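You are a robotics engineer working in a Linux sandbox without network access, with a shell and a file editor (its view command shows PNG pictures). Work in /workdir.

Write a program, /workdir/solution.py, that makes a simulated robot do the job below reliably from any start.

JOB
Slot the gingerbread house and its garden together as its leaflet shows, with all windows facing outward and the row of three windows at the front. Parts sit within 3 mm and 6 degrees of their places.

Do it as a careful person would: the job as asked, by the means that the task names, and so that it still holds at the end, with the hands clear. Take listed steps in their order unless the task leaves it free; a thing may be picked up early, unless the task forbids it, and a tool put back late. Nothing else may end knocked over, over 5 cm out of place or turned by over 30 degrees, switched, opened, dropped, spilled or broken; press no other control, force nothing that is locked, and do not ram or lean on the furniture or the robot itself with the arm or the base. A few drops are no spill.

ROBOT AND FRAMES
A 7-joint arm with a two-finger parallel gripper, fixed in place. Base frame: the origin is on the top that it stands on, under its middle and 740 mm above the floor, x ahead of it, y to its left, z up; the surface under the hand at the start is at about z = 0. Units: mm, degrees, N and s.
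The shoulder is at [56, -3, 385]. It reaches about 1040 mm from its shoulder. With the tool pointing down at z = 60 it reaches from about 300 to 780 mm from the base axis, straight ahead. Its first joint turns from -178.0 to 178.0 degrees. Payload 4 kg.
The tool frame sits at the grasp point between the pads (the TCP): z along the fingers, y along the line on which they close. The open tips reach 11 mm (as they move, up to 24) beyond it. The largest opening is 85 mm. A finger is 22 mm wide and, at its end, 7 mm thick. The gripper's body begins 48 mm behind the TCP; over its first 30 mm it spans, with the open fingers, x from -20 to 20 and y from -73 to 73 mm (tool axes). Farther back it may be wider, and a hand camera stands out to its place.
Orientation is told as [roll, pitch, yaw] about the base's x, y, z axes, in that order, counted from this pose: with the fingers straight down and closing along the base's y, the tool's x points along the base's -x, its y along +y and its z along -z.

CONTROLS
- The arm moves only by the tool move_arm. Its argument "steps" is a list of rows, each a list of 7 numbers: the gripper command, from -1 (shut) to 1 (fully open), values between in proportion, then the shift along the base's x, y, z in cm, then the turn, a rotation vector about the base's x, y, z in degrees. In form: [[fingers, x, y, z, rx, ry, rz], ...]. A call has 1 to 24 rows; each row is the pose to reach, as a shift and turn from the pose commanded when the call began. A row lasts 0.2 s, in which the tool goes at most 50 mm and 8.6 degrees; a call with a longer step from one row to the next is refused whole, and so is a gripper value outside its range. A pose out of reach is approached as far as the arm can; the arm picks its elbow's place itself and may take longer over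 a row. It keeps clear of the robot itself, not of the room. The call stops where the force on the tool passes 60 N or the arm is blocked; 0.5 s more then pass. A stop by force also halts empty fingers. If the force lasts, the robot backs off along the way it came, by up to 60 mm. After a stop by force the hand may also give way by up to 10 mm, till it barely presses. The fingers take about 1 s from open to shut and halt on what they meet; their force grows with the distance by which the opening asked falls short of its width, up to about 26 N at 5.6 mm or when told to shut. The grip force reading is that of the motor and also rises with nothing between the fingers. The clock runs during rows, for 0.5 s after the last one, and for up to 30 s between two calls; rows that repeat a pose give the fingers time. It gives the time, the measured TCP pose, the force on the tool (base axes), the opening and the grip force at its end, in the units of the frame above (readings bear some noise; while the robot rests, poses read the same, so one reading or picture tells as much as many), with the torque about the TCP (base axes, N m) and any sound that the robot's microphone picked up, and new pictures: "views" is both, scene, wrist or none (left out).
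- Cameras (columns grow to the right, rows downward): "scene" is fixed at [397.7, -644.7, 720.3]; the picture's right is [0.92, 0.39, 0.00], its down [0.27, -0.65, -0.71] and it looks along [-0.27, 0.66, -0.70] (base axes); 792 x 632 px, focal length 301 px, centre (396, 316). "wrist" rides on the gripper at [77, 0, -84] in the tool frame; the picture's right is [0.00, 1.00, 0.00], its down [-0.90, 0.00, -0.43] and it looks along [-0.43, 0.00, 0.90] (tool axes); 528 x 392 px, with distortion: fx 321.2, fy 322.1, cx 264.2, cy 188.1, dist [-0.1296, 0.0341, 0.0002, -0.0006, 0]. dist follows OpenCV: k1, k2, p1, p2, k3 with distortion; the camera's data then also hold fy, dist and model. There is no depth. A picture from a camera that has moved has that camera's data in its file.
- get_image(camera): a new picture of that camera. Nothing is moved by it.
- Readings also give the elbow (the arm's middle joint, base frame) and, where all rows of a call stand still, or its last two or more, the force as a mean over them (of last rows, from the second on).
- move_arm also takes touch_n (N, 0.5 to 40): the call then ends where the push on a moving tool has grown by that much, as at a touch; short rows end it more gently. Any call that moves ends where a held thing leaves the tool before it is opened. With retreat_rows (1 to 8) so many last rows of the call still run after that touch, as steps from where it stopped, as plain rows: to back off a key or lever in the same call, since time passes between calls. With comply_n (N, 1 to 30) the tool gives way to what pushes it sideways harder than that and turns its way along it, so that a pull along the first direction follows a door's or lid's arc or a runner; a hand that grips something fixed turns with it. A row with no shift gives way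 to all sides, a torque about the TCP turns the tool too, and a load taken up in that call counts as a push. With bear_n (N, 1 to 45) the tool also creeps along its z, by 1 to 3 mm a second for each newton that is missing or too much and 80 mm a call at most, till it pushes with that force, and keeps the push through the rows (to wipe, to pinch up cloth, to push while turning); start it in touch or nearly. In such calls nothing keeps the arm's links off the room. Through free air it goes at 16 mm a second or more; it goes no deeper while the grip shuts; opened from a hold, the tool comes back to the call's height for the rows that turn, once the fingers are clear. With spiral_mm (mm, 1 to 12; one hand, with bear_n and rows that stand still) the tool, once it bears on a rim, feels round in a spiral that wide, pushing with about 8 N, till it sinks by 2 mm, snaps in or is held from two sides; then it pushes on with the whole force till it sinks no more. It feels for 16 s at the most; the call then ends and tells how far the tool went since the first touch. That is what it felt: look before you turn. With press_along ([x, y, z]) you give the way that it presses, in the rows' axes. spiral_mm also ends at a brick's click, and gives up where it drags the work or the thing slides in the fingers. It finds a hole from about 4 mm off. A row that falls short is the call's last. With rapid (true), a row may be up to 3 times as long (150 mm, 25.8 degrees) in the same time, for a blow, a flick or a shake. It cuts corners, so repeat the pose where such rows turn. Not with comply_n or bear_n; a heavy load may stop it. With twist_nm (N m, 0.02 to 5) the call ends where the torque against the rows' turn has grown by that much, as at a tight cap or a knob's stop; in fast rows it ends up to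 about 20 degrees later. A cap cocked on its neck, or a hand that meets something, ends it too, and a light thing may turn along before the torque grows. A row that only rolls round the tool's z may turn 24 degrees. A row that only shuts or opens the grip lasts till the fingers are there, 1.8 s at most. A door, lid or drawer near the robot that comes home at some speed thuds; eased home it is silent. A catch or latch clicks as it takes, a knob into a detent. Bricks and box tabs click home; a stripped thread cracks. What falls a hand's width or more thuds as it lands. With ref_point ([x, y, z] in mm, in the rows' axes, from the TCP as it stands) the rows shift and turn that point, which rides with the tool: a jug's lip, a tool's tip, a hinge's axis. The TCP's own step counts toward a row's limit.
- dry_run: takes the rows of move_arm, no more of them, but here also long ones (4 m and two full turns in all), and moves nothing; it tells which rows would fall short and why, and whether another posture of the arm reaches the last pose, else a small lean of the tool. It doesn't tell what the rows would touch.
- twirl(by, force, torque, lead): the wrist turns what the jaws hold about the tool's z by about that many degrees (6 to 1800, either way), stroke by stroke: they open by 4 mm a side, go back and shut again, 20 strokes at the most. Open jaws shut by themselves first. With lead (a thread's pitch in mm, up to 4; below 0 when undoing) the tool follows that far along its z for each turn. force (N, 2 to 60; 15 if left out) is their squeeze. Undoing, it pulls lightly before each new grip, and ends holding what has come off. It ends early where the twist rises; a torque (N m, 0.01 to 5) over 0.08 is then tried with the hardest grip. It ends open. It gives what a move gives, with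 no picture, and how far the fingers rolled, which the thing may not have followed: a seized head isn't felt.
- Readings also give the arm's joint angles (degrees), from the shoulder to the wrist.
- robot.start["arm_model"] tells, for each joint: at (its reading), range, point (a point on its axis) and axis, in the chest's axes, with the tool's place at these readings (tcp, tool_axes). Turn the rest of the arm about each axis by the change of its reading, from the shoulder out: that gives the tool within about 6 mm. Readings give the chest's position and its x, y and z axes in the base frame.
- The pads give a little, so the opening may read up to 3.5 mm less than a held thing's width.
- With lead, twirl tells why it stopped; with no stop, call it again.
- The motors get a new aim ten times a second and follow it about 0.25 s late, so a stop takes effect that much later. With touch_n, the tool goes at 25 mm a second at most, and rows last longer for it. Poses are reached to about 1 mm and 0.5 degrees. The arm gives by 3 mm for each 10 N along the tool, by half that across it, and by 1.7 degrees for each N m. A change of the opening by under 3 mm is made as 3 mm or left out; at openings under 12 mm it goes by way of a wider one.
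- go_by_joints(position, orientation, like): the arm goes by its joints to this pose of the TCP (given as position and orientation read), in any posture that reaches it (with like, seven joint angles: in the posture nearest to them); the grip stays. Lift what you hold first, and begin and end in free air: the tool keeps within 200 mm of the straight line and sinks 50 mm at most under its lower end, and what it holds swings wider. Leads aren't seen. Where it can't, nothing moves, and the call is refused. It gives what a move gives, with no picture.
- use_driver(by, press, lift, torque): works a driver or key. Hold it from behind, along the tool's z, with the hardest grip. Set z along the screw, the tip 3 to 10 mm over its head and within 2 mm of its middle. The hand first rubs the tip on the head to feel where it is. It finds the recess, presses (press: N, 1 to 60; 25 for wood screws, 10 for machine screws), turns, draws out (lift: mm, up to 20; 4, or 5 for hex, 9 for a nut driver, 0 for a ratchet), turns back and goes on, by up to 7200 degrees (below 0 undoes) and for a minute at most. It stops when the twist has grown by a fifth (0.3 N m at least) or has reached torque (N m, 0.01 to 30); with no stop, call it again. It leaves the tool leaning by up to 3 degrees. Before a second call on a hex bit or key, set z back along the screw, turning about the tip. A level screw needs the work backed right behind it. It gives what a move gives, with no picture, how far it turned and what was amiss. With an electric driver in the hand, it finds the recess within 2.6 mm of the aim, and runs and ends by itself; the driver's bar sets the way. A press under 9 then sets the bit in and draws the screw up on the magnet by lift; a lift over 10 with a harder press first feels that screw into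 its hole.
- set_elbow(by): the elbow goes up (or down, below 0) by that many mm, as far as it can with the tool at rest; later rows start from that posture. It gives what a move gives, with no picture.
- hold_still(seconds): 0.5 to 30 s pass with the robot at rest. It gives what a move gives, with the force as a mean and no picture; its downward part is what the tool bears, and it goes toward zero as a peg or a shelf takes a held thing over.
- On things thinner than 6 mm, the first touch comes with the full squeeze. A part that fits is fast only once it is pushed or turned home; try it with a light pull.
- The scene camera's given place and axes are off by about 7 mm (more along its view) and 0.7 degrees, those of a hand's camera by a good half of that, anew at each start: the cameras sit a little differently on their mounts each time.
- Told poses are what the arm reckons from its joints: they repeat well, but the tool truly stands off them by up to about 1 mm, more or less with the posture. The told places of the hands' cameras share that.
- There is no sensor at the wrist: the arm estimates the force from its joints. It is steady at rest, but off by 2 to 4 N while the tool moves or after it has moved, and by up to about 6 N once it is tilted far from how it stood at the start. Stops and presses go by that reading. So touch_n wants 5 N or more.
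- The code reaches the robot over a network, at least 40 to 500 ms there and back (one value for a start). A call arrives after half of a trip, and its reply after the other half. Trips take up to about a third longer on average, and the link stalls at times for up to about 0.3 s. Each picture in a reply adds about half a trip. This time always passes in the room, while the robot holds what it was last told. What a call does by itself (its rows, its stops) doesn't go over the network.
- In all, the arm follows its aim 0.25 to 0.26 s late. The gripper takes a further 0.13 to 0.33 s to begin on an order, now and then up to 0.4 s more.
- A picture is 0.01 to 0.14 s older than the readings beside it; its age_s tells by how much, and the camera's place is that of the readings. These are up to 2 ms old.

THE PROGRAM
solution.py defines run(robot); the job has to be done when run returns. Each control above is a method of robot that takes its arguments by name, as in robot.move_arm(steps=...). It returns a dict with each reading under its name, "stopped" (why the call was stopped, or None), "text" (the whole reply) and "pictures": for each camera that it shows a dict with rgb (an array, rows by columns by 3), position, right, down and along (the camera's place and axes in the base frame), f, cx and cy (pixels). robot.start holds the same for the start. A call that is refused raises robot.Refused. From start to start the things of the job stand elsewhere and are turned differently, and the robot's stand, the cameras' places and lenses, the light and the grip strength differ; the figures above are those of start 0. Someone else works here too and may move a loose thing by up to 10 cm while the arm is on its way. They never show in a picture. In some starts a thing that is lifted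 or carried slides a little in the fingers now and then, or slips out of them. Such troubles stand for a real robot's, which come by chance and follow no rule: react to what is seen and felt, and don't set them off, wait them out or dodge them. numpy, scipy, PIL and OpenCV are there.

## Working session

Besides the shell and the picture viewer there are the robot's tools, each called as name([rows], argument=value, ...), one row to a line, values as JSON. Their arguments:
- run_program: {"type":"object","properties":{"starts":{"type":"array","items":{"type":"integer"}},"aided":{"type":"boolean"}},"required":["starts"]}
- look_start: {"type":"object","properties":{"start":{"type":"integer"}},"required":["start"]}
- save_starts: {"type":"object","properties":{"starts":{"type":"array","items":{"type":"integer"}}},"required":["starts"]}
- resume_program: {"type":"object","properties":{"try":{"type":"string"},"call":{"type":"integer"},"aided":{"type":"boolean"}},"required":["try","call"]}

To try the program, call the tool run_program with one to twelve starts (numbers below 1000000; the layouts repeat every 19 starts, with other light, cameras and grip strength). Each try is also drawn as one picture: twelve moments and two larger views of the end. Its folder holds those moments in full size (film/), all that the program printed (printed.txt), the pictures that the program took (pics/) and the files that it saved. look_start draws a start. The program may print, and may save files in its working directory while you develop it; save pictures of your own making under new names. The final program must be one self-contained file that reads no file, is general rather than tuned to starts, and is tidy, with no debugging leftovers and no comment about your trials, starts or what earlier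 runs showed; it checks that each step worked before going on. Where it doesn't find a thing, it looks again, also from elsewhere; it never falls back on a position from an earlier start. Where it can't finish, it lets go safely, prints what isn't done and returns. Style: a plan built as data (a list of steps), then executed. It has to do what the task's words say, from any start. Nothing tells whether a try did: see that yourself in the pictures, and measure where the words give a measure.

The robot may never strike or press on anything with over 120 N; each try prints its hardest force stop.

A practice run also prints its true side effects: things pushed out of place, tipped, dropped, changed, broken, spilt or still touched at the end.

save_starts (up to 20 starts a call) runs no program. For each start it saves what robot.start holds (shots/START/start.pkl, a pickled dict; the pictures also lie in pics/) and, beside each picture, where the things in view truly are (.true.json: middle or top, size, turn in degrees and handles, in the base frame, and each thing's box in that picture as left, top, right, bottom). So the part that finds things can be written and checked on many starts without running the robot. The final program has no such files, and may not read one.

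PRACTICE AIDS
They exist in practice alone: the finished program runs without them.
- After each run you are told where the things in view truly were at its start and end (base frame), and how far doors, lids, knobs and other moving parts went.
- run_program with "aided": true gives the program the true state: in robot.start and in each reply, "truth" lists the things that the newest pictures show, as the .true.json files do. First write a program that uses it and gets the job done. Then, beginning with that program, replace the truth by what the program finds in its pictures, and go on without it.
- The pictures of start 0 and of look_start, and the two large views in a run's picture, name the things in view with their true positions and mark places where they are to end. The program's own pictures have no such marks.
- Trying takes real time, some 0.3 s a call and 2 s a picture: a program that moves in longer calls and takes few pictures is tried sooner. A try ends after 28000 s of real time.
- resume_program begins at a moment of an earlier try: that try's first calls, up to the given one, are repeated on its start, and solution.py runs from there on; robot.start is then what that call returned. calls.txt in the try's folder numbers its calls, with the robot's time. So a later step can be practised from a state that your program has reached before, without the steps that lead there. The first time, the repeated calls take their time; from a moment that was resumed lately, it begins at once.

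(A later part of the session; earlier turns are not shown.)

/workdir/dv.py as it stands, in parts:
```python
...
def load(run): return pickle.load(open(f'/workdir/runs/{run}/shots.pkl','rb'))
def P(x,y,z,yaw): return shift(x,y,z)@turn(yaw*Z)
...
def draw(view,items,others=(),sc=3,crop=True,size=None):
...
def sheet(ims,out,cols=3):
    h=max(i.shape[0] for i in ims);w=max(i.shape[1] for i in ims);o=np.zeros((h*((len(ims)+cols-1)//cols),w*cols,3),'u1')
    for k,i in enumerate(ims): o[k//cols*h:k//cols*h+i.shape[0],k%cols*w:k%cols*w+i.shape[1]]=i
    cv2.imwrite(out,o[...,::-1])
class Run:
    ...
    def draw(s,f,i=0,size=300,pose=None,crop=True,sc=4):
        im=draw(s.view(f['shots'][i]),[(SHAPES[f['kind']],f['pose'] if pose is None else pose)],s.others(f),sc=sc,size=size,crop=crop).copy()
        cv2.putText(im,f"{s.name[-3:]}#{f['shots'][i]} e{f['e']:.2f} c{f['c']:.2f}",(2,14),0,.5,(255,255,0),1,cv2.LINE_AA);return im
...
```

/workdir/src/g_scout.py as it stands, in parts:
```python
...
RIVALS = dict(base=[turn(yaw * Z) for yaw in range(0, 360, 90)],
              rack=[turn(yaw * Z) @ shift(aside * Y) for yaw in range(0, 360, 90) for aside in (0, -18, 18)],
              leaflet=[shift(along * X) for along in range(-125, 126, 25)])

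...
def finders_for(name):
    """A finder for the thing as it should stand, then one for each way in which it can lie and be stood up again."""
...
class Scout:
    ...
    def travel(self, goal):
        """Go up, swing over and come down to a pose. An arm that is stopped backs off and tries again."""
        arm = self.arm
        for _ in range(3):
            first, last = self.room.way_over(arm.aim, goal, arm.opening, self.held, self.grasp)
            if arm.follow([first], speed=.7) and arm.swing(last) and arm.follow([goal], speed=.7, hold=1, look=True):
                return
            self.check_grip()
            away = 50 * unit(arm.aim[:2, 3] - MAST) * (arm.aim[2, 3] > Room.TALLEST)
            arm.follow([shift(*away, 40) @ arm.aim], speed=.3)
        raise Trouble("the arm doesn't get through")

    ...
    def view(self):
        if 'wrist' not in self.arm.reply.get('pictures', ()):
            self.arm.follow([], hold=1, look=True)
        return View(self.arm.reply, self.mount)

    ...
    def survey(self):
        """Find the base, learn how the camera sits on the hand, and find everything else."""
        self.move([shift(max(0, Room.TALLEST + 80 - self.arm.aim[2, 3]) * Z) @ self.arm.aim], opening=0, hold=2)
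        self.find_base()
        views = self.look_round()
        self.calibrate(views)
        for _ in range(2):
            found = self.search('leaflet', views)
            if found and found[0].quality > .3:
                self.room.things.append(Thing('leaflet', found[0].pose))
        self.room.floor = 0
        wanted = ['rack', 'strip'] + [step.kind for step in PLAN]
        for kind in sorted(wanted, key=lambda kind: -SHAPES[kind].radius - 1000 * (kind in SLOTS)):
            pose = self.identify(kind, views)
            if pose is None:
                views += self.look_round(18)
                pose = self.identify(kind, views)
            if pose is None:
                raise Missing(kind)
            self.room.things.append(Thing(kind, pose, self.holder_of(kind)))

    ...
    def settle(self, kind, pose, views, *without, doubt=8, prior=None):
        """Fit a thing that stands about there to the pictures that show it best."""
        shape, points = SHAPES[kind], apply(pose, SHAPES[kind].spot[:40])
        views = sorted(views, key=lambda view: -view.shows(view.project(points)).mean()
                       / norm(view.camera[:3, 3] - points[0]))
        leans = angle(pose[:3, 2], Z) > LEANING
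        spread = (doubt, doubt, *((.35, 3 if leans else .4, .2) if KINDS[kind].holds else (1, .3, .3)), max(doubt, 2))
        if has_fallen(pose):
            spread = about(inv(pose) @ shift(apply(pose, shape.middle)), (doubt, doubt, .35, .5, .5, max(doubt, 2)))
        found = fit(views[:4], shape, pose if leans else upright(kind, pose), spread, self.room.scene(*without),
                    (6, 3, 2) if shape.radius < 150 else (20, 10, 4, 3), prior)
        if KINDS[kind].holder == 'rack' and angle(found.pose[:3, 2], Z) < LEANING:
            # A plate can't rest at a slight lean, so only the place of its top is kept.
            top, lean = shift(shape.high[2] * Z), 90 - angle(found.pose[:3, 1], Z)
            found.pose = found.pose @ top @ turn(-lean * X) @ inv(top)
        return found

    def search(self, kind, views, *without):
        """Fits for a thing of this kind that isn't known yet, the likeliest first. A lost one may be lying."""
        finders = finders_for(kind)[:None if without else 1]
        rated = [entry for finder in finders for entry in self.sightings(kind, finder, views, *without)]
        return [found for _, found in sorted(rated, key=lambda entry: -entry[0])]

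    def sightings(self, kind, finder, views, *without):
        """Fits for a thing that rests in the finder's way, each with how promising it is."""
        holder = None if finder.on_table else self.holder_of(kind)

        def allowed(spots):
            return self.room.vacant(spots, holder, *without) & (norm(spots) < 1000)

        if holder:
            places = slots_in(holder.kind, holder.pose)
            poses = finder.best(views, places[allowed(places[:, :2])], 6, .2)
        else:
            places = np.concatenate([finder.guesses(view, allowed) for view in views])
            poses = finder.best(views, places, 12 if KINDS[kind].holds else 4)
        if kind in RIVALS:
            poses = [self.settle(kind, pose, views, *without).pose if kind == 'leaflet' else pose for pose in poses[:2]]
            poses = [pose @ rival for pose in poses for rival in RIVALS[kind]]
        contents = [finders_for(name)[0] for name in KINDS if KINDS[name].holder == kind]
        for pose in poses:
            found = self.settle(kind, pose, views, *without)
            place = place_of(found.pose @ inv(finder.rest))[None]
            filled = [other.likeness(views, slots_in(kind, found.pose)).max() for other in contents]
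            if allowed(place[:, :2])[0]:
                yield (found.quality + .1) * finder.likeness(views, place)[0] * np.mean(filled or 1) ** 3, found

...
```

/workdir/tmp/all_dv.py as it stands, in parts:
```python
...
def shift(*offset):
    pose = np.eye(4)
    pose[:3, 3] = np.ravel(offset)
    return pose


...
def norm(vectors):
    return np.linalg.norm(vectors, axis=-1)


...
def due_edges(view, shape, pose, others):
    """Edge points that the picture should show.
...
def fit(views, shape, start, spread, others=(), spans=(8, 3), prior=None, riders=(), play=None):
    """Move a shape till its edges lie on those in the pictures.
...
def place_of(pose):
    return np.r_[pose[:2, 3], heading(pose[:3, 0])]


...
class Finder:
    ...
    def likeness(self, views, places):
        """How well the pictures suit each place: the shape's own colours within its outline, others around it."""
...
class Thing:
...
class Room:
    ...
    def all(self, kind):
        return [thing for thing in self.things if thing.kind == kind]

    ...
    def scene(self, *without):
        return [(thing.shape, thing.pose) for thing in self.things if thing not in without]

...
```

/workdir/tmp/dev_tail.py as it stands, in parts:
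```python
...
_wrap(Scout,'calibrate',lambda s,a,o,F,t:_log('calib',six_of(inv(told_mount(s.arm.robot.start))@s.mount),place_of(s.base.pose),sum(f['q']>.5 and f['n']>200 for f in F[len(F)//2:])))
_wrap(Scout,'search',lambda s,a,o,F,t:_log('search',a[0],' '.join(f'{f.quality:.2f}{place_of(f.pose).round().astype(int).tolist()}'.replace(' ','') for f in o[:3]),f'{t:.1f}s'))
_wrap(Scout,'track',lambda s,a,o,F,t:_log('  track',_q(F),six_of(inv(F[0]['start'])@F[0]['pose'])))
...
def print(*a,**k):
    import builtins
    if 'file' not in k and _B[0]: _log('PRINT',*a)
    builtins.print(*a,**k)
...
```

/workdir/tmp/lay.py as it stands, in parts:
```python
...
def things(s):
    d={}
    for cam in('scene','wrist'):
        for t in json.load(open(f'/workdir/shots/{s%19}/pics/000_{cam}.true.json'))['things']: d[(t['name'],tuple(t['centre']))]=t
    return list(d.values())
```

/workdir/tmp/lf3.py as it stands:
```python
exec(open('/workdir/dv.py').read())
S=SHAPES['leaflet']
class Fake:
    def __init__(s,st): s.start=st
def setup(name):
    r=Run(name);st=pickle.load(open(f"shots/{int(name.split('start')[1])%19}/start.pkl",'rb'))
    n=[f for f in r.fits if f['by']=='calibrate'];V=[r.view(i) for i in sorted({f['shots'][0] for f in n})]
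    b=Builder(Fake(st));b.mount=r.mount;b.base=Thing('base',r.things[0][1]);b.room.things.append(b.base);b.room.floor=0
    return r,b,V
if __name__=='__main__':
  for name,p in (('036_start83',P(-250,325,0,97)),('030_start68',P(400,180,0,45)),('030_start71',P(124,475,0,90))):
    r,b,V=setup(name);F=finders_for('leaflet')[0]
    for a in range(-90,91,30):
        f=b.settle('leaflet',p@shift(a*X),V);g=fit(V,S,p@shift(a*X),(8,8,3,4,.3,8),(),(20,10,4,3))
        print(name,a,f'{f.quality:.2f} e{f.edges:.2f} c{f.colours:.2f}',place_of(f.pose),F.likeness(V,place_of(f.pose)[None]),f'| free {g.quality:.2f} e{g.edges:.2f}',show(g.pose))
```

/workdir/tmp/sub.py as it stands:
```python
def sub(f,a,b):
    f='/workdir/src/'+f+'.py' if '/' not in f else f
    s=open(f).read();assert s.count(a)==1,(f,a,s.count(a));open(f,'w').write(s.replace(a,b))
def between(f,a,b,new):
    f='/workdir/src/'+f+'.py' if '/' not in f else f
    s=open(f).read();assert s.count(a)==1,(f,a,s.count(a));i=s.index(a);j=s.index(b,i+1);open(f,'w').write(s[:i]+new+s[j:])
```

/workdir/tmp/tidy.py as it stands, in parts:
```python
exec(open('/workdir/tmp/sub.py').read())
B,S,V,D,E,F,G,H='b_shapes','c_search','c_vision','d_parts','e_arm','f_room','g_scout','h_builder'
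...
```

View /workdir/tmp/sh.png

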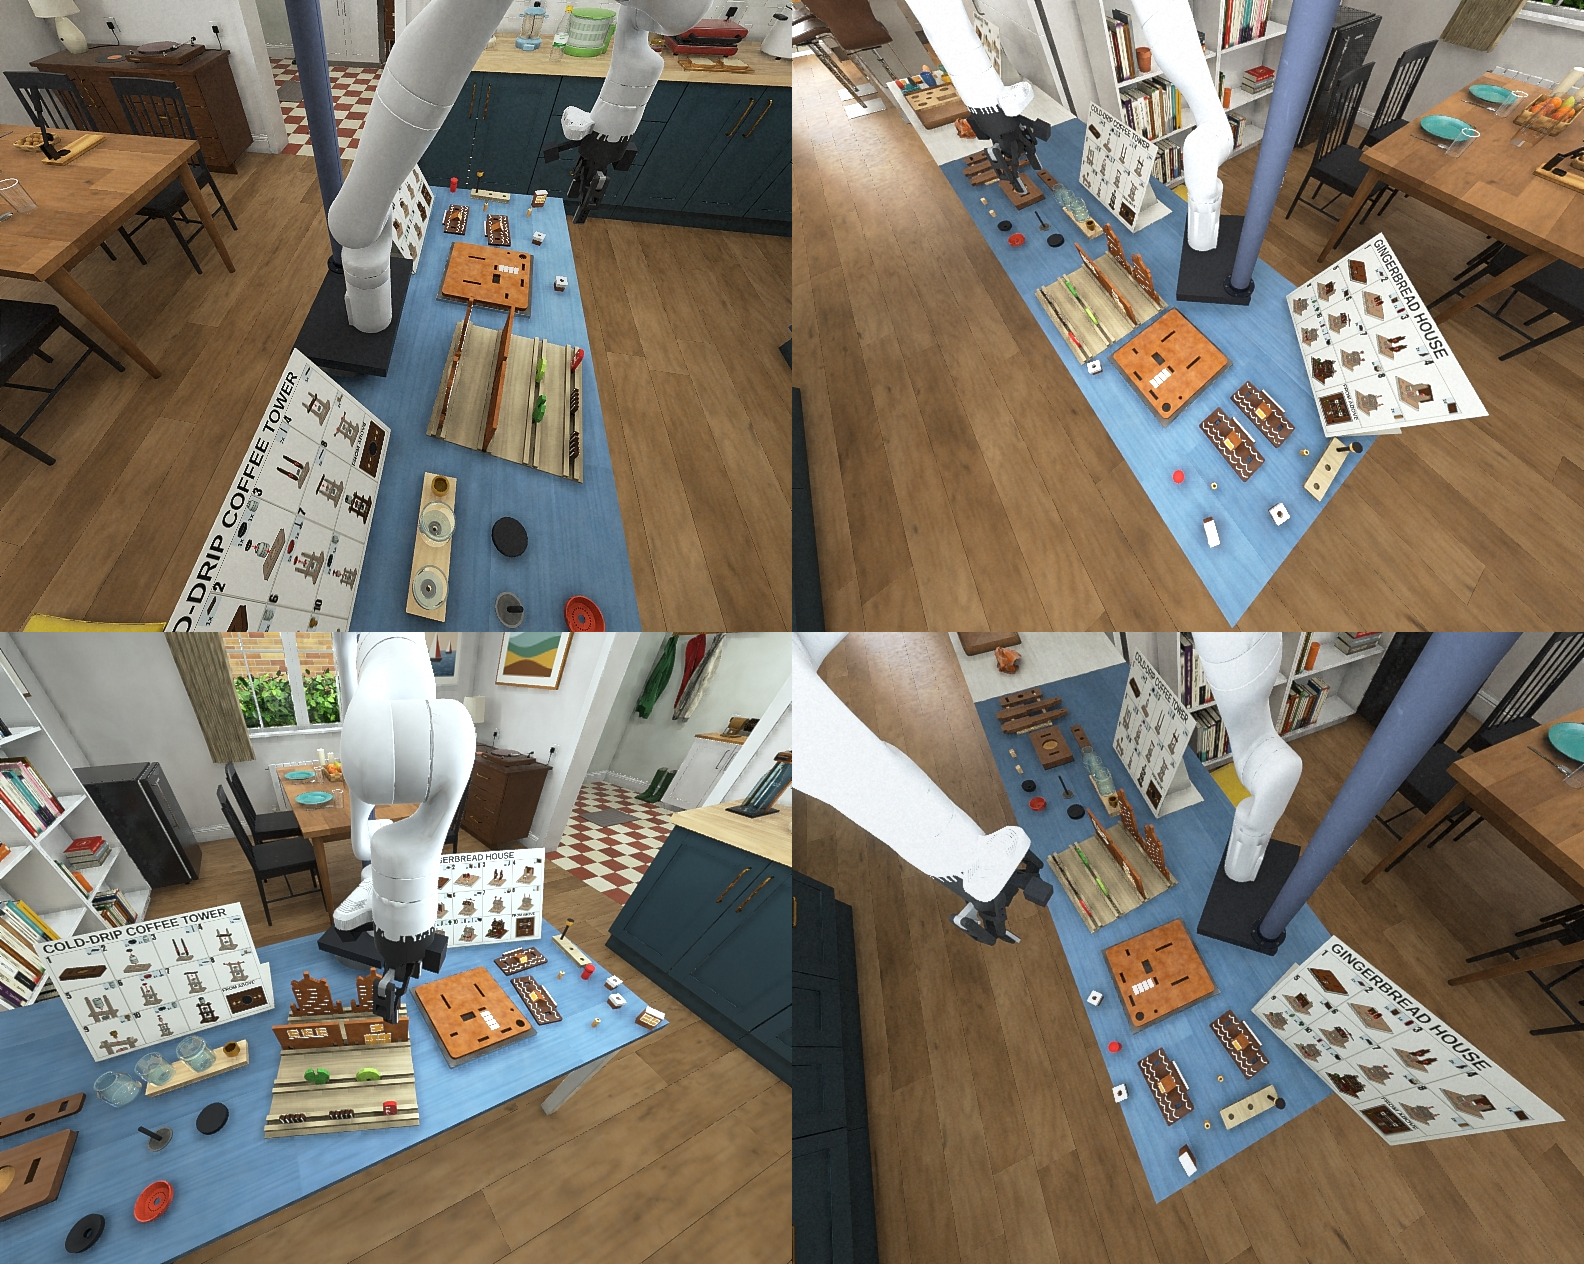

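```bash
cd /workdir && cat > tmp/lf5.py <<'E'
exec(open('/workdir/tmp/lf3.py').read().split("if __name__")[0])
d=pickle.load(open('tmp/lf2.pkl','rb'));part=int(sys.argv[1]);out=[]
for l in sorted(d)[part::2]:
    for name,_ in d[l]:
        r,b,V=setup(name)
        for k in range(2):
            F=b.search('leaflet',V)
            if not F: continue
            L=finders_for('leaflet')[0].likeness(V,np.array([place_of(f.pose) for f in F]))
            out.append((l,name,k,[(place_of(f.pose),f.quality,f.count,x) for f,x in zip(F,L)]))
            f=F[0]
            if f.quality>.3: b.room.things.append(Thing('leaflet',f.pose))
pickle.dump(out,open(f'tmp/lf5_{part}.pkl','wb'))
E
export OMP_NUM_THREADS=1; python tmp/lf5.py 0 > tmp/o0 2>&1 & sleep 3; python tmp/lf5.py 1 > tmp/o1 2>&1; wait; cat tmp/o0 tmp/o1
python - <<'E'
import pickle,numpy as np
O=sorted(pickle.load(open('/workdir/tmp/lf5_0.pkl','rb'))+pickle.load(open('/workdir/tmp/lf5_1.pkl','rb')),key=lambda o:o[:3])
for l,name,k,F in O:
    seen=[];s=''
    for p,q,n,L in F:
        if q>.55*max(f[1] for f in F) and all(np.hypot(*(p-x)[:2])>30 for x in seen): seen.append(p);s+=f' [{p[0]:.0f},{p[1]:.0f}] q{q*100:.0f} n{n} L{L*100:.0f}'
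    if len(seen)>1: print(l,name[:3],k,s[:130])
E
```

```text
0 023 0  [325,224] q86 n560 L58 [-398,-499] q86 n210 L53 [292,205] q51 n517 L61 [231,169] q51 n472 L47
0 023 1  [-319,-424] q59 n299 L59 [-396,-500] q69 n232 L51 [-359,-464] q40 n326 L53 [-242,-343] q42 n303 L42 [-340,-207] q39 n204 L32
0 026 0  [-396,-500] q71 n235 L53 [-372,-476] q54 n328 L56 [-321,-424] q47 n322 L61 [-291,-392] q39 n328 L64 [-349,-454] q43 n370 L50 [-24
1 026 0  [327,248] q89 n514 L59 [-319,-424] q60 n262 L63 [-396,-502] q63 n195 L53 [-279,-383] q49 n239 L55 [267,158] q50 n494 L43
1 026 1  [-319,-424] q60 n262 L63 [-396,-502] q63 n195 L53 [-278,-382] q50 n239 L54 [-371,-476] q41 n268 L54 [-245,-346] q35 n239 L43
2 023 0  [325,186] q86 n551 L67 [296,146] q49 n495 L66 [261,97] q49 n436 L58
2 023 1  [-321,-423] q79 n291 L61 [-396,-500] q77 n239 L53 [-370,-475] q55 n318 L55 [-293,-399] q56 n282 L53 [-259,-373] q54 n291 L45 [-20
2 024 0  [324,184] q83 n590 L68 [-392,-495] q81 n221 L55 [-318,-422] q52 n322 L63 [295,146] q49 n499 L65 [-362,-468] q53 n321 L60 [374,257
2 024 1  [-395,-498] q84 n218 L56 [-317,-423] q64 n318 L62 [-283,-388] q50 n311 L49
2 026 1  [-319,-423] q68 n281 L63 [-395,-498] q81 n220 L50 [-370,-474] q58 n243 L57 [-294,-400] q56 n270 L52 [-428,-532] q60 n201 L42
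3 024 0  [-271,333] q80 n219 L67 [458,-353] q72 n382 L66 [532,-424] q79 n247 L45 [426,-321] q51 n351 L63 [505,-401] q51 n279 L56 [389,-284
3 024 1  [458,-353] q72 n402 L66 [532,-427] q78 n244 L44 [426,-321] q51 n352 L63 [506,-402] q51 n280 L52 [379,-274] q49 n371 L41 [402,-297
3 026 0  [459,-354] q67 n383 L69 [534,-428] q86 n242 L47 [507,-401] q53 n285 L53
3 026 1  [-271,334] q72 n289 L65 [-211,261] q46 n238 L52 [251,-372] q47 n310 L45
4 024 0  [316,255] q83 n513 L52 [-396,-499] q80 n218 L48 [-319,-424] q53 n286 L58 [293,235] q47 n528 L58
4 024 1  [-396,-498] q79 n218 L48 [-318,-423] q50 n276 L60 [-436,-541] q56 n192 L43
4 026 0  [-325,-428] q71 n310 L61 [-393,-499] q81 n218 L50 [314,255] q59 n497 L61 [-369,-475] q52 n322 L53 [-244,-350] q54 n320 L49 [-275,
4 026 1  [315,256] q82 n565 L62 [285,228] q48 n564 L65 [235,182] q51 n505 L37
4 030 0  [-318,-424] q53 n316 L65 [-270,-384] q40 n320 L58
4 030 1  [315,255] q82 n564 L61 [285,228] q47 n559 L64 [235,182] q51 n498 L42
5 023 0  [-285,337] q85 n323 L68 [425,-318] q78 n269 L66 [497,-393] q76 n210 L50 [396,-291] q64 n238 L58 [350,-245] q62 n271 L47 [475,-369
5 023 1  [425,-318] q78 n269 L66 [396,-291] q67 n249 L58 [461,-355] q51 n325 L59 [350,-245] q62 n271 L47 [315,-209] q54 n287 L37
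5 024 0  [-283,336] q81 n322 L66 [423,-319] q75 n260 L60 [395,-291] q67 n255 L59 [497,-393] q74 n211 L48 [365,-261] q58 n268 L56 [475,-370
5 026 0  [-284,337] q81 n307 L70 [422,-318] q82 n276 L61 [394,-290] q67 n268 L57 [473,-369] q52 n312 L55 [346,-243] q59 n299 L45 [308,-204
5 026 1  [422,-318] q82 n276 L61 [394,-290] q68 n268 L57 [496,-392] q82 n268 L48 [364,-260] q55 n282 L55 [473,-369] q52 n312 L55
6 024 0  [352,258] q84 n726 L63 [-248,-352] q76 n313 L55 [-326,-428] q74 n348 L53 [302,212] q53 n600 L68 [270,182] q57 n548 L53 [-221,-328
6 024 1  [-249,-354] q72 n315 L54 [-222,-327] q44 n335 L58 [-274,-376] q47 n312 L53 [-367,-465] q42 n260 L44 [-323,-402] q67 n348 L28
6 030 0  [-253,-356] q80 n203 L57 [-326,-428] q79 n280 L54 [-223,-326] q55 n247 L50 [-397,-500] q82 n164 L30 [-373,-474] q59 n202 L34
6 030 1  [353,258] q84 n635 L62 [316,226] q54 n589 L66 [273,185] q59 n516 L49
7 024 0  [423,-321] q79 n308 L63 [497,-393] q81 n285 L48 [475,-370] q55 n322 L57 [381,-277] q57 n307 L52 [346,-241] q58 n326 L45
7 024 1  [-325,325] q75 n300 L47 [237,-315] q51 n277 L48 [203,-347] q56 n173 L32
7 026 0  [-325,325] q66 n267 L43 [-320,285] q41 n243 L48 [-316,253] q38 n235 L48
7 026 1  [423,-321] q75 n293 L64 [498,-395] q84 n270 L44 [474,-369] q57 n304 L54 [376,-272] q53 n306 L50 [343,-240] q68 n306 L39 [400,-294
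7 036 0  [427,-324] q63 n281 L62 [497,-393] q79 n271 L46 [460,-355] q50 n317 L62 [-311,215] q60 n204 L48 [404,-297] q52 n273 L54 [345,-241
7 036 1  [-325,326] q74 n266 L41 [-320,278] q45 n229 L47
7 036 0  [498,-395] q79 n269 L62 [423,-319] q62 n259 L71 [-325,326] q78 n289 L50 [476,-373] q54 n289 L63 [369,-267] q45 n274 L52 [345,-246
7 036 1  [-325,326] q78 n289 L50 [-314,234] q43 n232 L65 [-298,119] q48 n201 L36
7 036 0  [422,-318] q55 n375 L69 [496,-391] q70 n290 L47 [474,-371] q52 n320 L55 [-311,219] q60 n225 L48 [374,-272] q49 n371 L46 [341,-240
7 036 1  [-325,326] q73 n276 L41 [-311,219] q60 n225 L48 [-319,278] q42 n239 L49
7 036 0  [502,-399] q82 n260 L49 [-326,325] q76 n292 L48 [477,-373] q52 n293 L59 [378,-277] q52 n299 L52 [-312,218] q45 n240 L47 [419,-321
7 036 0  [422,-321] q72 n262 L67 [497,-395] q81 n265 L49 [460,-358] q53 n303 L63 [363,-261] q58 n270 L48 [342,-240] q71 n285 L39 [-325,326
7 036 1  [-339,274] q14 n247 L57 [-375,231] q17 n217 L37 [-396,190] q23 n189 L18
7 036 0  [422,-321] q69 n287 L66 [497,-396] q82 n273 L46 [475,-373] q58 n306 L56 [341,-240] q72 n299 L41 [376,-272] q56 n303 L49
7 036 1  [-326,326] q67 n272 L43 [-319,278] q39 n242 L51 [-314,233] q43 n223 L46
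8 024 0  [13,503] q86 n570 L76 [11,430] q51 n522 L71 [10,394] q53 n592 L55
8 024 1  [74,-427] q88 n285 L58 [74,-389] q54 n288 L61 [73,-532] q76 n265 L40
8 030 0  [14,502] q87 n570 L72 [12,452] q56 n526 L66 [11,408] q48 n577 L62
8 030 1  [71,-426] q88 n277 L57 [77,-368] q52 n303 L67 [73,-532] q80 n268 L37 [71,-459] q61 n272 L45 [71,-578] q59 n271 L41
9 024 0  [38,514] q86 n619 L79 [49,450] q49 n497 L65
9 024 1  [72,-424] q86 n216 L57 [73,-528] q74 n253 L58 [72,-497] q64 n220 L59 [73,-386] q58 n237 L46
9 030 0  [38,515] q84 n598 L72 [72,-426] q81 n226 L55 [72,-530] q61 n217 L59 [73,-578] q58 n270 L47 [76,-393] q56 n241 L47
9 030 1  [72,-426] q81 n226 L55 [72,-532] q59 n220 L60 [77,-392] q56 n244 L47 [73,-578] q58 n270 L46 [74,-345] q54 n267 L41
10 023 0  [84,506] q86 n579 L73 [81,457] q63 n448 L70 [72,-530] q64 n240 L57 [72,-428] q85 n278 L43 [73,-579] q49 n283 L37
10 023 1  [72,-530] q64 n240 L57 [72,-428] q85 n278 L43 [78,-371] q54 n256 L47 [74,-598] q51 n232 L44 [71,-643] q60 n197 L12
10 024 1  [4,-430] q19 n241 L41 [-93,-372] q28 n128 L12 [-59,-374] q16 n162 L17
10 030 0  [84,506] q86 n568 L73 [81,459] q61 n444 L71 [74,-533] q67 n228 L58 [74,-427] q83 n271 L42 [77,-390] q58 n252 L37
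10 030 1  [74,-533] q68 n228 L58 [74,-427] q83 n271 L42 [77,-390] q58 n252 L37
11 024 0  [337,215] q85 n567 L59 [-395,-498] q71 n190 L49 [-317,-425] q48 n315 L62 [-370,-475] q50 n257 L58 [259,139] q49 n443 L48
11 024 1  [-395,-498] q71 n226 L49 [-317,-425] q48 n313 L62
11 030 1  [-325,-429] q69 n274 L62 [-388,-495] q60 n206 L52 [-358,-462] q47 n300 L56 [-429,-533] q55 n185 L46 [-244,-350] q56 n238 L37 [-28
12 020 0  [11,517] q89 n626 L72 [72,-425] q90 n212 L56 [73,-532] q70 n228 L58 [74,-496] q56 n212 L63 [8,422] q52 n491 L53 [74,-578] q56 n26
12 020 1  [72,-425] q90 n212 L56 [73,-530] q77 n227 L62 [74,-496] q56 n212 L62 [73,-380] q53 n229 L56 [74,-319] q55 n266 L42 [74,-578] q56 
12 023 0  [74,-529] q69 n221 L65 [74,-426] q88 n230 L46 [77,-479] q54 n222 L56 [75,-319] q51 n238 L33 [73,-642] q62 n205 L12 [75,-598] q54 
12 023 1  [11,517] q87 n585 L72 [8,409] q64 n485 L55 [10,477] q53 n494 L63
12 024 0  [13,517] q85 n589 L73 [12,410] q64 n494 L56 [13,469] q56 n489 L59
12 024 1  [74,-527] q68 n195 L68 [74,-477] q67 n192 L64 [75,-425] q86 n218 L48 [75,-354] q51 n225 L57 [75,-597] q58 n198 L44 [75,-314] q56 
13 023 0  [349,257] q89 n547 L61 [-322,-423] q72 n339 L68 [-398,-500] q77 n288 L53 [317,231] q53 n559 L71 [-371,-475] q54 n316 L58 [265,188
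13 023 1  [-320,-423] q58 n350 L67 [-395,-498] q70 n294 L53 [-371,-475] q49 n363 L57 [-346,-451] q46 n399 L55 [-268,-371] q43 n384 L55
13 024 0  [350,258] q84 n586 L59 [-321,-425] q74 n325 L57 [-397,-502] q72 n295 L53 [266,189] q53 n579 L52
13 024 1  [-280,-452] q15 n409 L55 [-350,-471] q15 n423 L42 [-229,-352] q11 n354 L45 [-238,-422] q8 n442 L48 [-397,-485] q12 n334 L34 [-220
13 030 0  [350,258] q85 n560 L65 [-396,-500] q77 n298 L56 [-318,-424] q68 n337 L62 [312,227] q50 n546 L68 [266,189] q54 n492 L55 [-369,-475
13 030 1  [-320,-423] q72 n328 L62 [-396,-500] q77 n298 L56 [-369,-474] q51 n320 L55 [-275,-380] q46 n325 L55
14 020 0  [50,475] q62 n519 L67 [51,405] q39 n545 L64 [49,532] q41 n580 L62 [49,362] q43 n583 L53
14 020 1  [73,-427] q81 n236 L55 [74,-477] q59 n256 L63 [76,-387] q55 n275 L56 [73,-533] q86 n241 L37
14 026 0  [50,475] q86 n507 L72 [48,436] q48 n523 L64
14 026 1  [73,-427] q84 n192 L53 [73,-493] q70 n181 L60 [73,-634] q87 n165 L31 [73,-599] q60 n215 L30 [72,-531] q79 n240 L22
14 030 0  [51,476] q75 n477 L69 [49,531] q42 n564 L63 [51,364] q42 n560 L51
14 030 1  [73,-431] q78 n187 L49 [73,-500] q60 n197 L54 [74,-389] q59 n215 L52 [74,-634] q85 n165 L21 [73,-533] q63 n224 L21 [74,-578] q60 
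15 020 0  [-319,-422] q63 n267 L67 [-394,-497] q77 n211 L49 [-369,-473] q54 n228 L56 [-276,-381] q45 n273 L54 [-243,-347] q46 n297 L45 [-34
15 020 1  [327,244] q83 n549 L65 [295,208] q48 n560 L69 [256,162] q50 n485 L53
15 023 0  [329,245] q88 n534 L67 [-319,-424] q59 n296 L65 [303,215] q49 n557 L69 [-393,-501] q69 n227 L52
15 023 1  [-319,-425] q76 n267 L66 [-395,-500] q73 n226 L52 [-370,-476] q58 n301 L57 [-277,-383] q55 n271 L53 [-241,-347] q53 n296 L48 [-34
15 026 1  [-319,-423] q74 n236 L65 [-356,-460] q58 n251 L61 [-401,-500] q82 n207 L45 [-278,-381] q55 n240 L53 [-240,-342] q56 n268 L39
16 023 0  [340,285] q83 n539 L63 [-249,-353] q76 n216 L60 [-323,-425] q74 n186 L61 [308,248] q53 n554 L72 [268,203] q49 n494 L52 [-207,-312
16 023 1  [-324,-535] q32 n221 L28 [-243,-458] q24 n275 L34 [-194,-411] q22 n279 L36 [-292,-503] q20 n317 L30 [-145,-363] q23 n301 L25 [140
16 026 0  [338,284] q81 n445 L57 [-249,-353] q73 n222 L59 [-325,-428] q52 n204 L60 [-206,-311] q50 n243 L45 [-173,-277] q53 n251 L35
16 026 1  [-196,-322] q13 n331 L51 [-201,-357] q14 n360 L48 [-212,-407] q13 n319 L42 [-164,-253] q22 n236 L15 [-144,-202] q15 n231 L10
16 030 0  [341,284] q64 n536 L61 [308,239] q36 n544 L67 [264,200] q41 n483 L51
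16 030 1  [-250,-354] q74 n216 L57 [-325,-428] q58 n203 L58 [-207,-312] q51 n239 L43 [-356,-461] q54 n246 L36 [-173,-278] q54 n257 L35
17 023 0  [23,514] q87 n570 L72 [72,-425] q87 n220 L56 [72,-529] q75 n223 L58 [77,-368] q56 n233 L68 [76,-491] q66 n211 L56 [26,465] q54 n4
17 023 1  [72,-425] q87 n221 L56 [74,-477] q66 n214 L68 [72,-528] q76 n225 L58 [75,-388] q66 n229 L56 [73,-634] q81 n176 L21 [73,-598] q55 
17 026 0  [22,514] q87 n583 L77 [30,403] q60 n543 L54
17 026 1  [73,-427] q81 n234 L57 [73,-529] q76 n252 L61 [73,-473] q71 n198 L63 [74,-634] q83 n177 L26 [74,-599] q60 n223 L23
17 030 0  [23,514] q87 n580 L76 [71,-431] q83 n223 L56 [72,-478] q71 n225 L64 [72,-527] q74 n224 L59 [28,472] q51 n520 L66 [30,406] q61 n53
17 030 1  [72,-499] q69 n195 L66 [72,-427] q81 n229 L58 [74,-352] q51 n249 L63 [73,-577] q63 n287 L23
18 023 0  [495,-390] q64 n351 L49 [530,-426] q59 n312 L49 [569,-463] q81 n189 L32
18 026 0  [-298,387] q86 n347 L45 [-256,369] q50 n392 L55
18 026 1  [494,-388] q63 n416 L56 [540,-434] q60 n322 L49 [471,-366] q43 n463 L63 [568,-462] q77 n210 L35
```

```bash
cd /workdir && cat > tmp/lf6.py <<'E'
exec(open('/workdir/tmp/lf3.py').read().split("if __name__")[0])
O=sorted(pickle.load(open('/workdir/tmp/lf5_0.pkl','rb'))+pickle.load(open('/workdir/tmp/lf5_1.pkl','rb')),key=lambda o:o[:3])
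for l,name,k,F in O:
    if l not in (0,3,4,7,11,14,18) or k==0 and l!=7: continue
    r,b,V=setup(name);seen=[];s=''
    for p,q,n,L in F:
        if q>.7*max(f[1] for f in F) and all(np.hypot(*(p-x)[:2])>30 for x in seen):
            seen.append(p);f=fit(V,S,P(*p[:2],0,p[2]),(8,8,1,.3,.3,8),b.room.scene(),(10,4,3));s+=f' [{p[0]:.0f},{p[1]:.0f}] q{q*100:.0f}>{f.quality*100:.0f} n{f.count} L{L*100:.0f}'
    if len(seen)>1: print(l,name[:3],k,s[:150],flush=True)
E
OMP_NUM_THREADS=1 python tmp/lf6.py
```

```text
0 023 1  [-319,-424] q59>79 n264 L59 [-396,-500] q69>76 n269 L51
3 024 1  [458,-353] q72>66 n399 L66 [532,-427] q78>84 n264 L44
4 024 1  [-396,-498] q79>75 n257 L48 [-436,-541] q56>56 n192 L43
7 024 0  [423,-321] q79>80 n333 L63 [497,-393] q81>80 n305 L48 [381,-277] q57>42 n387 L52 [346,-241] q58>33 n456 L45
7 024 1  [-325,325] q75>70 n568 L47 [203,-347] q56>30 n245 L32
7 026 1  [423,-321] q75>74 n293 L64 [498,-395] q84>79 n281 L44 [343,-240] q68>40 n371 L39
7 036 0  [427,-324] q63>61 n283 L62 [497,-393] q79>76 n279 L46 [-311,215] q60>53 n342 L48 [345,-241] q68>39 n354 L40 [-326,326] q67>71 n445 L40
7 036 0  [498,-395] q79>76 n276 L62 [423,-319] q62>75 n271 L71 [-325,326] q78>75 n499 L50
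7 036 0  [422,-318] q55>73 n319 L69 [496,-391] q70>75 n295 L47 [474,-371] q52>52 n350 L55 [-311,219] q60>53 n407 L48 [374,-272] q49>49 n341 L46 [341,-240] q50
7 036 1  [-325,326] q73>72 n507 L41 [-311,219] q60>53 n407 L48
7 036 0  [502,-399] q82>84 n267 L49 [-326,325] q76>74 n515 L48
7 036 0  [422,-321] q72>73 n262 L67 [497,-395] q81>79 n278 L49 [363,-261] q58>43 n316 L48 [342,-240] q71>36 n362 L39 [-325,326] q66>72 n478 L42
7 036 1  [-375,231] q17>11 n358 L37 [-396,190] q23>20 n260 L18
7 036 0  [422,-321] q69>68 n289 L66 [497,-396] q82>80 n282 L46 [475,-373] q58>54 n334 L56 [341,-240] q72>42 n366 L41
11 030 1  [-325,-429] q69>69 n275 L62 [-388,-495] q60>62 n236 L52 [-429,-533] q55>53 n194 L46 [-244,-350] q56>40 n273 L37
14 020 1  [73,-427] q81>82 n278 L55 [73,-533] q86>85 n269 L37
14 026 1  [73,-427] q84>77 n259 L53 [73,-493] q70>66 n231 L60 [73,-634] q87>84 n187 L31 [73,-578] q64>61 n269 L29 [72,-531] q79>78 n249 L22
14 030 1  [73,-431] q78>76 n227 L49 [73,-500] q60>61 n210 L54 [74,-634] q85>85 n179 L21 [73,-533] q63>65 n238 L21 [74,-578] q60>61 n254 L17
18 026 1  [494,-388] q63>68 n388 L56 [540,-434] q60>53 n297 L49 [568,-462] q77>78 n279 L35
```

```bash
cd /workdir && python - <<'E'
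exec(open('tmp/sub.py').read())
sub('g_scout',"""            poses = [self.settle(kind, pose, views, *without).pose if kind == 'leaflet' else pose for pose in poses[:2]]
            poses = [pose @ rival for pose in poses for rival in RIVALS[kind]]
""","""            poses = [pose @ rival for pose in poses[:2] for rival in RIVALS[kind]]
""")
sub('g_scout',"""                       / norm(view.camera[:3, 3] - points[0]))
""","""                       / norm(view.camera[:3, 3] - points[0]))[:None if kind == 'leaflet' else 4]
""")
sub('g_scout',"found = fit(views[:4], shape, pose if leans","found = fit(views, shape, pose if leans")
sub('g_scout',"""        for _ in range(2):
            found = self.search('leaflet', views)
            if found and found[0].quality > .3:
""","""        for _ in range(3):
            found = self.search('leaflet', views)
            if found and found[0].quality > .45:
""")
E
cat > tmp/lf4.py <<'E'
exec(open('/workdir/tmp/lf3.py').read().split("if __name__")[0])
d=pickle.load(open('tmp/lf2.pkl','rb'));part=int(sys.argv[1])
for l in sorted(d)[part::2]:
    for name,_ in d[l]:
        r,b,V=setup(name);line=f'{l} {name} ';t=time.time()
        for k in range(3):
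            F=b.search('leaflet',V)
            if not F: continue
            f=F[0]
            line+=f"{f.quality:.2f}"+(f"{place_of(f.pose).round().astype(int).tolist()} ".replace(', ',',') if f.quality>.45 else ' ')
            if f.quality>.45: b.room.things.append(Thing('leaflet',f.pose))
        print(line,f'{time.time()-t:.0f}s',flush=True)
E
export OMP_NUM_THREADS=1; python tmp/lf4.py 0 > tmp/o0 2>&1 & sleep 3; python tmp/lf4.py 1 > tmp/o1 2>&1; wait; sort -n tmp/o0 tmp/o1
```

```text
0 023_start19 0.78[325,224,31] 0.73[-394,-498,45] 0.33  8s
0 026_start57 0.22 0.20 0.72[-395,-497,45]  7s
1 026_start58 0.79[-319,-424,45] 0.82[328,248,57] 0.34  8s
2 023_start21 0.85[325,186,55] 0.79[-396,-499,45] 0.15  9s
2 024_start40 0.84[324,185,55] 0.85[-394,-497,45] 0.17  9s
2 026_start59 0.84[326,186,55] 0.73[-395,-498,45] 0.18  10s
3 024_start41 0.66[457,-350,135] 0.74[-272,332,130] 0.31  8s
3 026_start60 0.84[532,-430,135] 0.69[-271,333,130] 0.45  8s
4 024_start42 0.82[316,255,43] 0.29 0.10  9s
4 026_start61 0.76[315,255,43] 0.09 0.71[-392,-498,45]  9s
4 030_start61 0.77[315,255,43] 0.74[-393,-497,45] 0.33  9s
5 023_start24 0.86[-284,337,136] 0.55[424,-318,136] 0.04  9s
5 024_start43 0.81[-284,337,136] 0.73[423,-319,135] 0.13  8s
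5 026_start62 0.79[-283,336,136] 0.82[497,-393,135] 0.03  9s
6 024_start44 0.76[353,258,43] 0.74[-249,-354,45] 0.05  8s
6 030_start63 0.73[354,258,43] 0.79[-326,-428,45] 0.23  9s
7 024_start45 0.70[-325,325,98] 0.81[498,-394,135] 0.26  9s
7 026_start64 0.79[497,-393,135] 0.19 0.74[-326,325,98]  9s
7 036_start102 0.76[498,-396,135] 0.07 0.06  8s
7 036_start121 0.76[496,-394,135] 0.44 0.46[-313,235,97]  8s
7 036_start140 0.75[496,-393,135] 0.47[-328,354,97] 0.07  9s
7 036_start159 0.32 0.86[498,-395,135] 0.74[-326,325,97]  8s
7 036_start178 0.78[498,-395,135] 0.72[-325,325,98] 0.04  9s
7 036_start83 0.67[422,-317,135] 0.09 0.51[-310,214,98]  9s
8 024_start46 0.88[74,-427,90] 0.78[14,502,89] 0.07  9s
8 030_start65 0.82[15,502,89] 0.87[73,-427,90] 0.07  9s
9 024_start47 0.85[38,514,98] 0.13 0.77[72,-424,90]  10s
9 030_start66 0.72[39,515,98] 0.24 0.36  8s
10 023_start29 0.84[85,506,87] 0.64[72,-530,90] 0.10  8s
10 024_start48 0.79[83,506,87] 0.21 0.19  8s
10 030_start67 0.79[85,506,87] 0.58[75,-529,90] 0.11  9s
11 024_start49 0.78[338,215,45] 0.62[-394,-498,45] 0.13  8s
11 030_start68 0.85[338,215,45] 0.60[-320,-432,44]  9s
12 020_start12 0.85[74,-426,90] 0.36 0.72[12,517,89]  9s
12 023_start31 0.23 0.88[11,517,89] 0.69[74,-528,90]  8s
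12 024_start50 0.68[13,516,89] 0.68[75,-527,90] 0.10  8s
13 023_start32 0.82[350,256,40] 0.64[-319,-424,45] 0.10  9s
13 024_start51 0.79[350,258,40] 0.53[-429,-535,45] 0.15  8s
13 030_start70 0.72[-321,-423,45] 0.77[350,257,40] 0.02  9s
14 020_start14 0.82[74,-427,90] 0.70[50,475,90] 0.03  9s
14 026_start52 0.61[50,475,90] 0.77[74,-426,90] 0.04  8s
14 030_start71 0.76[72,-432,90] 0.66[51,476,89] 0.03  9s
15 020_start15 0.74[328,243,49] 0.45 0.67[-393,-496,45]  9s
15 023_start34 0.78[329,244,49] 0.77[-394,-499,45] 0.20  8s
15 026_start53 0.83[328,243,49] 0.70[-321,-422,45] 0.16  8s
16 023_start35 0.76[340,285,50] 0.21 0.10  8s
16 026_start54 0.79[340,285,50] 0.13 0.19  9s
16 030_start54 0.73[340,284,50] 0.74[-250,-354,45] 0.12  8s
17 023_start36 0.66[24,514,94] 0.81[74,-425,90] 0.12  8s
17 026_start55 0.81[23,514,95] 0.09 0.74[73,-528,90]  8s
17 030_start55 0.75[23,514,95] 0.66[72,-498,90] 0.05  8s
18 023_start37 0.67[495,-390,135] 0.39 0.36  8s
18 026_start56 0.68[495,-389,135] 0.81[-298,388,152] 0.15  8s
```

```bash
cd /workdir && python - <<'E'
exec(open('tmp/sub.py').read())
sub('g_scout',"""        if kind in RIVALS:
""","""        if kind == 'leaflet':
            rough = [self.settle(kind, pose, views) for pose in poses]
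            poses = [found.pose for found in sorted(rough, key=lambda found: -found.quality)]
        if kind in RIVALS:
""")
E
export OMP_NUM_THREADS=1; python tmp/lf4.py 0 > tmp/o0 2>&1 & sleep 3; python tmp/lf4.py 1 > tmp/o1 2>&1; wait; sort -n tmp/o0 tmp/o1
```

```text
0 023_start19 0.78[325,224,31] 0.79[-321,-424,45] 0.65[-333,-211,134]  9s
0 026_start57 0.82[326,222,31] 0.10 0.80[-319,-423,45]  10s
1 026_start58 0.82[328,248,57] 0.55[-319,-424,46] 0.23  9s
2 023_start21 0.85[325,186,55] 0.80[-321,-423,45] 0.20  9s
2 024_start40 0.84[324,185,55] 0.85[-394,-497,45] 0.11  10s
2 026_start59 0.83[326,186,55] 0.60[-429,-533,45] 0.14  11s
3 024_start41 0.74[-272,332,130] 0.25 0.67[458,-353,135]  8s
3 026_start60 0.67[459,-353,135] 0.69[-271,333,130] 0.53[247,-377,-135]  9s
4 024_start42 0.82[316,255,43] 0.16 0.33  10s
4 026_start61 0.76[315,255,43] 0.69[-325,-428,45] 0.17  10s
4 030_start61 0.77[315,255,43] 0.70[-325,-428,45] 0.41  9s
5 023_start24 0.86[-284,337,136] 0.79[425,-318,135] 0.08  10s
5 024_start43 0.76[423,-319,135] 0.81[-284,337,136] 0.06  9s
5 026_start62 0.78[-283,336,136] 0.82[422,-318,135] 0.12  10s
6 024_start44 0.76[353,258,43] 0.76[-249,-352,45] 0.09  11s
6 030_start63 0.79[-326,-428,45] 0.73[354,258,43] 0.21  9s
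7 024_start45 0.70[-325,325,98] 0.64[424,-318,136] 0.48[182,-369,-135]  9s
7 026_start64 0.74[423,-321,135] 0.19 0.74[-326,325,98]  9s
7 036_start102 0.77[498,-396,135] 0.13 0.71[-325,325,98]  9s
7 036_start121 0.72[423,-318,135] 0.75[-325,326,98] 0.43  10s
7 036_start140 0.52[421,-318,136] 0.46[-328,354,97] 0.37  10s
7 036_start159 0.83[423,-320,135] 0.74[-326,325,97]  8s
7 036_start178 0.72[422,-321,135] 0.72[-325,325,98] 0.06  10s
7 036_start83 0.69[422,-321,135] 0.51[-310,214,98] 0.25  9s
8 024_start46 0.88[74,-427,90] 0.78[14,502,89] 0.09  10s
8 030_start65 0.82[15,502,89] 0.87[73,-427,90] 0.26  10s
9 024_start47 0.85[38,514,98] 0.13 0.77[72,-424,90]  9s
9 030_start66 0.78[38,515,98] 0.26 0.14  9s
10 023_start29 0.82[85,506,87] 0.64[72,-530,90] 0.11  10s
10 024_start48 0.79[83,506,87] 0.21 0.71[74,-429,90]  9s
10 030_start67 0.87[85,506,87] 0.67[74,-533,90] 0.08  9s
11 024_start49 0.78[338,215,45] 0.61[-395,-498,45] 0.32  10s
11 030_start68 0.69[-325,-429,45] 0.84[338,215,45] 0.05  10s
12 020_start12 0.86[74,-426,90] 0.72[12,517,89] 0.09  9s
12 023_start31 0.69[74,-529,90] 0.88[11,517,89] 0.14  9s
12 024_start50 0.84[13,517,89] 0.69[74,-527,90] 0.08  9s
13 023_start32 0.82[350,256,40] 0.74[-321,-423,45] 0.06  11s
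13 024_start51 0.79[350,258,40] 0.16 0.72[-395,-500,45]  9s
13 030_start70 0.79[-394,-498,45] 0.79[350,257,40] 0.10  9s
14 020_start14 0.77[50,475,90] 0.82[74,-427,90] 0.11  9s
14 026_start52 0.76[50,475,90] 0.77[74,-426,90] 0.04  10s
14 030_start71 0.76[50,475,90] 0.76[72,-432,90] 0.06  9s
15 020_start15 0.81[328,243,49] 0.62[-319,-422,45] 0.52[-314,-235,134]  9s
15 023_start34 0.82[329,244,49] 0.62[-319,-424,46] 0.07  9s
15 026_start53 0.83[328,243,49] 0.70[-321,-422,45] 0.06  10s
16 023_start35 0.76[340,285,50] 0.22 0.13  9s
16 026_start54 0.79[340,285,50] 0.17 0.14  9s
16 030_start54 0.75[340,285,50] 0.74[-250,-354,45] 0.12  9s
17 023_start36 0.79[23,514,95] 0.83[72,-425,90] 0.09  9s
17 026_start55 0.81[23,514,95] 0.13 0.74[73,-528,90]  9s
17 030_start55 0.75[72,-529,89] 0.82[23,514,95] 0.09  11s
18 023_start37 0.67[495,-390,135] 0.82[-298,389,152] 0.10  9s
18 026_start56 0.68[495,-389,135] 0.81[-298,388,152] 0.13  10s
```

```bash
cd /workdir && python - <<'E'
exec(open('tmp/sub.py').read())
sub('g_scout',"range(-125, 126, 25)","range(-240, 241, 20)")
E
sed -i 's/for l in sorted(d)\[part::2\]:/for l in [l for l in sorted(d) if l in (7,0,3,16,9,18)][part::2]:/; s/^        r,b,V=setup(name);line/        r,b,V=setup(name)\n        for rep in range(3 if l==7 else 1):\n          b.room.things[1:]=[];line/' tmp/lf4.py
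python - <<'E'
s=open('/workdir/tmp/lf4.py').read().split('\n')
i=[k for k,l in enumerate(s) if 'for k in range(3)' in l][0]
s=s[:i]+['  '+l for l in s[i:]]
open('/workdir/tmp/lf4.py','w').write('\n'.join(s))
E
export OMP_NUM_THREADS=1; python tmp/lf4.py 0 > tmp/o0 2>&1 & sleep 3; python tmp/lf4.py 1 > tmp/o1 2>&1; wait; sort -n tmp/o0 tmp/o1
```

```text
0 023_start19 0.78[325,224,31] 0.79[-321,-424,45] 0.59[-325,-219,134]  19s
0 026_start57 0.82[326,222,31] 0.73[-468,-571,45] 0.64[-316,-419,45]  23s
3 024_start41 0.73[-272,332,130] 0.10 0.66[458,-353,135]  17s
3 026_start60 0.76[459,-356,135] 0.69[-271,333,130] 0.61[233,-386,-135]  21s
7 024_start45 0.70[-325,325,98] 0.61[423,-319,136] 0.20  19s
7 024_start45 0.80[423,-320,135] 0.70[-325,325,98] 0.53[234,-318,-135]  19s
7 024_start45 0.80[423,-320,135] 0.70[-325,325,98] 0.61[231,-323,-134]  18s
7 026_start64 0.74[423,-321,135] 0.45 0.74[-326,325,98]  18s
7 026_start64 0.74[423,-321,135] 0.74[-326,325,98] 0.23  20s
7 026_start64 0.75[423,-321,135] 0.10 0.74[-326,325,98]  19s
7 036_start102 0.16 0.59[420,-317,136] 0.18  18s
7 036_start102 0.66[423,-320,135] 0.12 0.71[-325,325,98]  17s
7 036_start102 0.66[423,-321,135] 0.18 0.11  18s
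7 036_start121 0.72[423,-318,135] 0.39 0.43  17s
7 036_start121 0.75[-325,326,98] 0.75[424,-318,135] 0.45  22s
7 036_start121 0.80[423,-320,135] 0.75[-325,326,98] 0.23  19s
7 036_start140 0.53[421,-318,136] 0.47[-328,355,97] 0.29  20s
7 036_start140 0.54[422,-318,136] 0.46[-328,354,97] 0.04  19s
7 036_start140 0.73[422,-321,135] 0.47[-328,355,97] 0.26  19s
7 036_start159 0.81[497,-393,135] 0.74[-326,325,97] 0.26  18s
7 036_start159 0.83[423,-320,135] 0.74[-326,325,97] 0.06  17s
7 036_start159 0.83[423,-320,135] 0.74[-326,325,97] 0.48[217,-326,-136]  18s
7 036_start178 0.47[-328,354,97] 0.12 0.59[422,-319,136]  16s
7 036_start178 0.57[422,-318,136] 0.45[-328,354,97] 0.23  17s
7 036_start178 0.72[422,-321,135] 0.12 0.25  18s
7 036_start83 0.68[423,-322,134] 0.74[-325,325,98] 0.13  18s
7 036_start83 0.68[423,-322,134] 0.74[-325,325,98] 0.82[578,-475,135]  17s
7 036_start83 0.70[423,-322,134] 0.74[-325,325,98] 0.06  19s
9 024_start47 0.85[38,514,98] 0.77[72,-424,90] 0.22  20s
9 030_start66 0.78[38,515,98] 0.24 0.18  18s
16 023_start35 0.76[340,285,50] 0.76[-248,-351,45] 0.08  17s
16 026_start54 0.78[340,285,50] 0.73[-249,-353,45] 0.07  18s
16 030_start54 0.75[340,284,50] 0.74[-250,-354,45] 0.09  17s
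18 023_start37 0.67[495,-390,135] 0.82[-298,389,152] 0.39  19s
18 026_start56 0.68[495,-389,135] 0.81[-298,388,152] 0.36  20s
```

```bash
cd /workdir && cat > tmp/lf7.py <<'E'
exec(open('/workdir/tmp/lf3.py').read().split("if __name__")[0])
r,b,V=setup('036_start140');F=finders_for('leaflet')[0];p=P(-325,325,0,98)
for a in range(-120,121,15):
    f=b.settle('leaflet',p@shift(a*X),V);print(a,f'{f.quality:.2f} e{f.edges:.2f} c{f.colours:.2f} n{f.count}',place_of(f.pose),F.likeness(V,place_of(f.pose)[None]))
ims=[draw(v,[(S,p)],[],sc=1,crop=False) for v in V if due_edges(v,S,p,[])]
sheet(ims,'tmp/sh.png',3);print(len(ims))
E
OMP_NUM_THREADS=1 python tmp/lf7.py
```

```text
-120 0.53 e0.77 c0.62 n407 [-310.6   219.08   97.55] [0.47]
-105 0.49 e0.70 c0.71 n425 [-312.27  233.19   97.69] [0.51]
-90 0.48 e0.69 c0.71 n425 [-312.28  233.18   97.67] [0.51]
-75 0.48 e0.69 c0.71 n423 [-312.31  233.24   97.67] [0.51]
-60 0.41 e0.62 c0.70 n448 [-315.07  253.11   97.95] [0.49]
-45 0.45 e0.66 c0.70 n476 [-319.59  286.63   97.54] [0.49]
-30 0.45 e0.68 c0.64 n492 [-321.47  300.78   97.61] [0.43]
-15 0.72 e0.93 c0.65 n507 [-324.8   325.38   97.62] [0.41]
0 0.72 e0.93 c0.65 n507 [-324.8   325.39   97.62] [0.41]
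15 0.72 e0.93 c0.65 n507 [-324.8   325.39   97.62] [0.41]
30 0.72 e0.93 c0.65 n508 [-324.8   325.39   97.62] [0.41]
45 0.47 e0.67 c0.74 n560 [-327.81  354.58   97.19] [0.62]
60 0.35 e0.56 c0.71 n604 [-332.23  385.9    97.39] [0.64]
75 0.35 e0.57 c0.66 n608 [-334.49  395.26   97.79] [0.54]
90 0.35 e0.57 c0.66 n608 [-334.52  395.33   97.8 ] [0.54]
105 0.32 e0.57 c0.54 n604 [-339.11  431.95   97.65] [0.38]
120 0.31 e0.57 c0.54 n604 [-339.13  431.95   97.66] [0.38]
10
```

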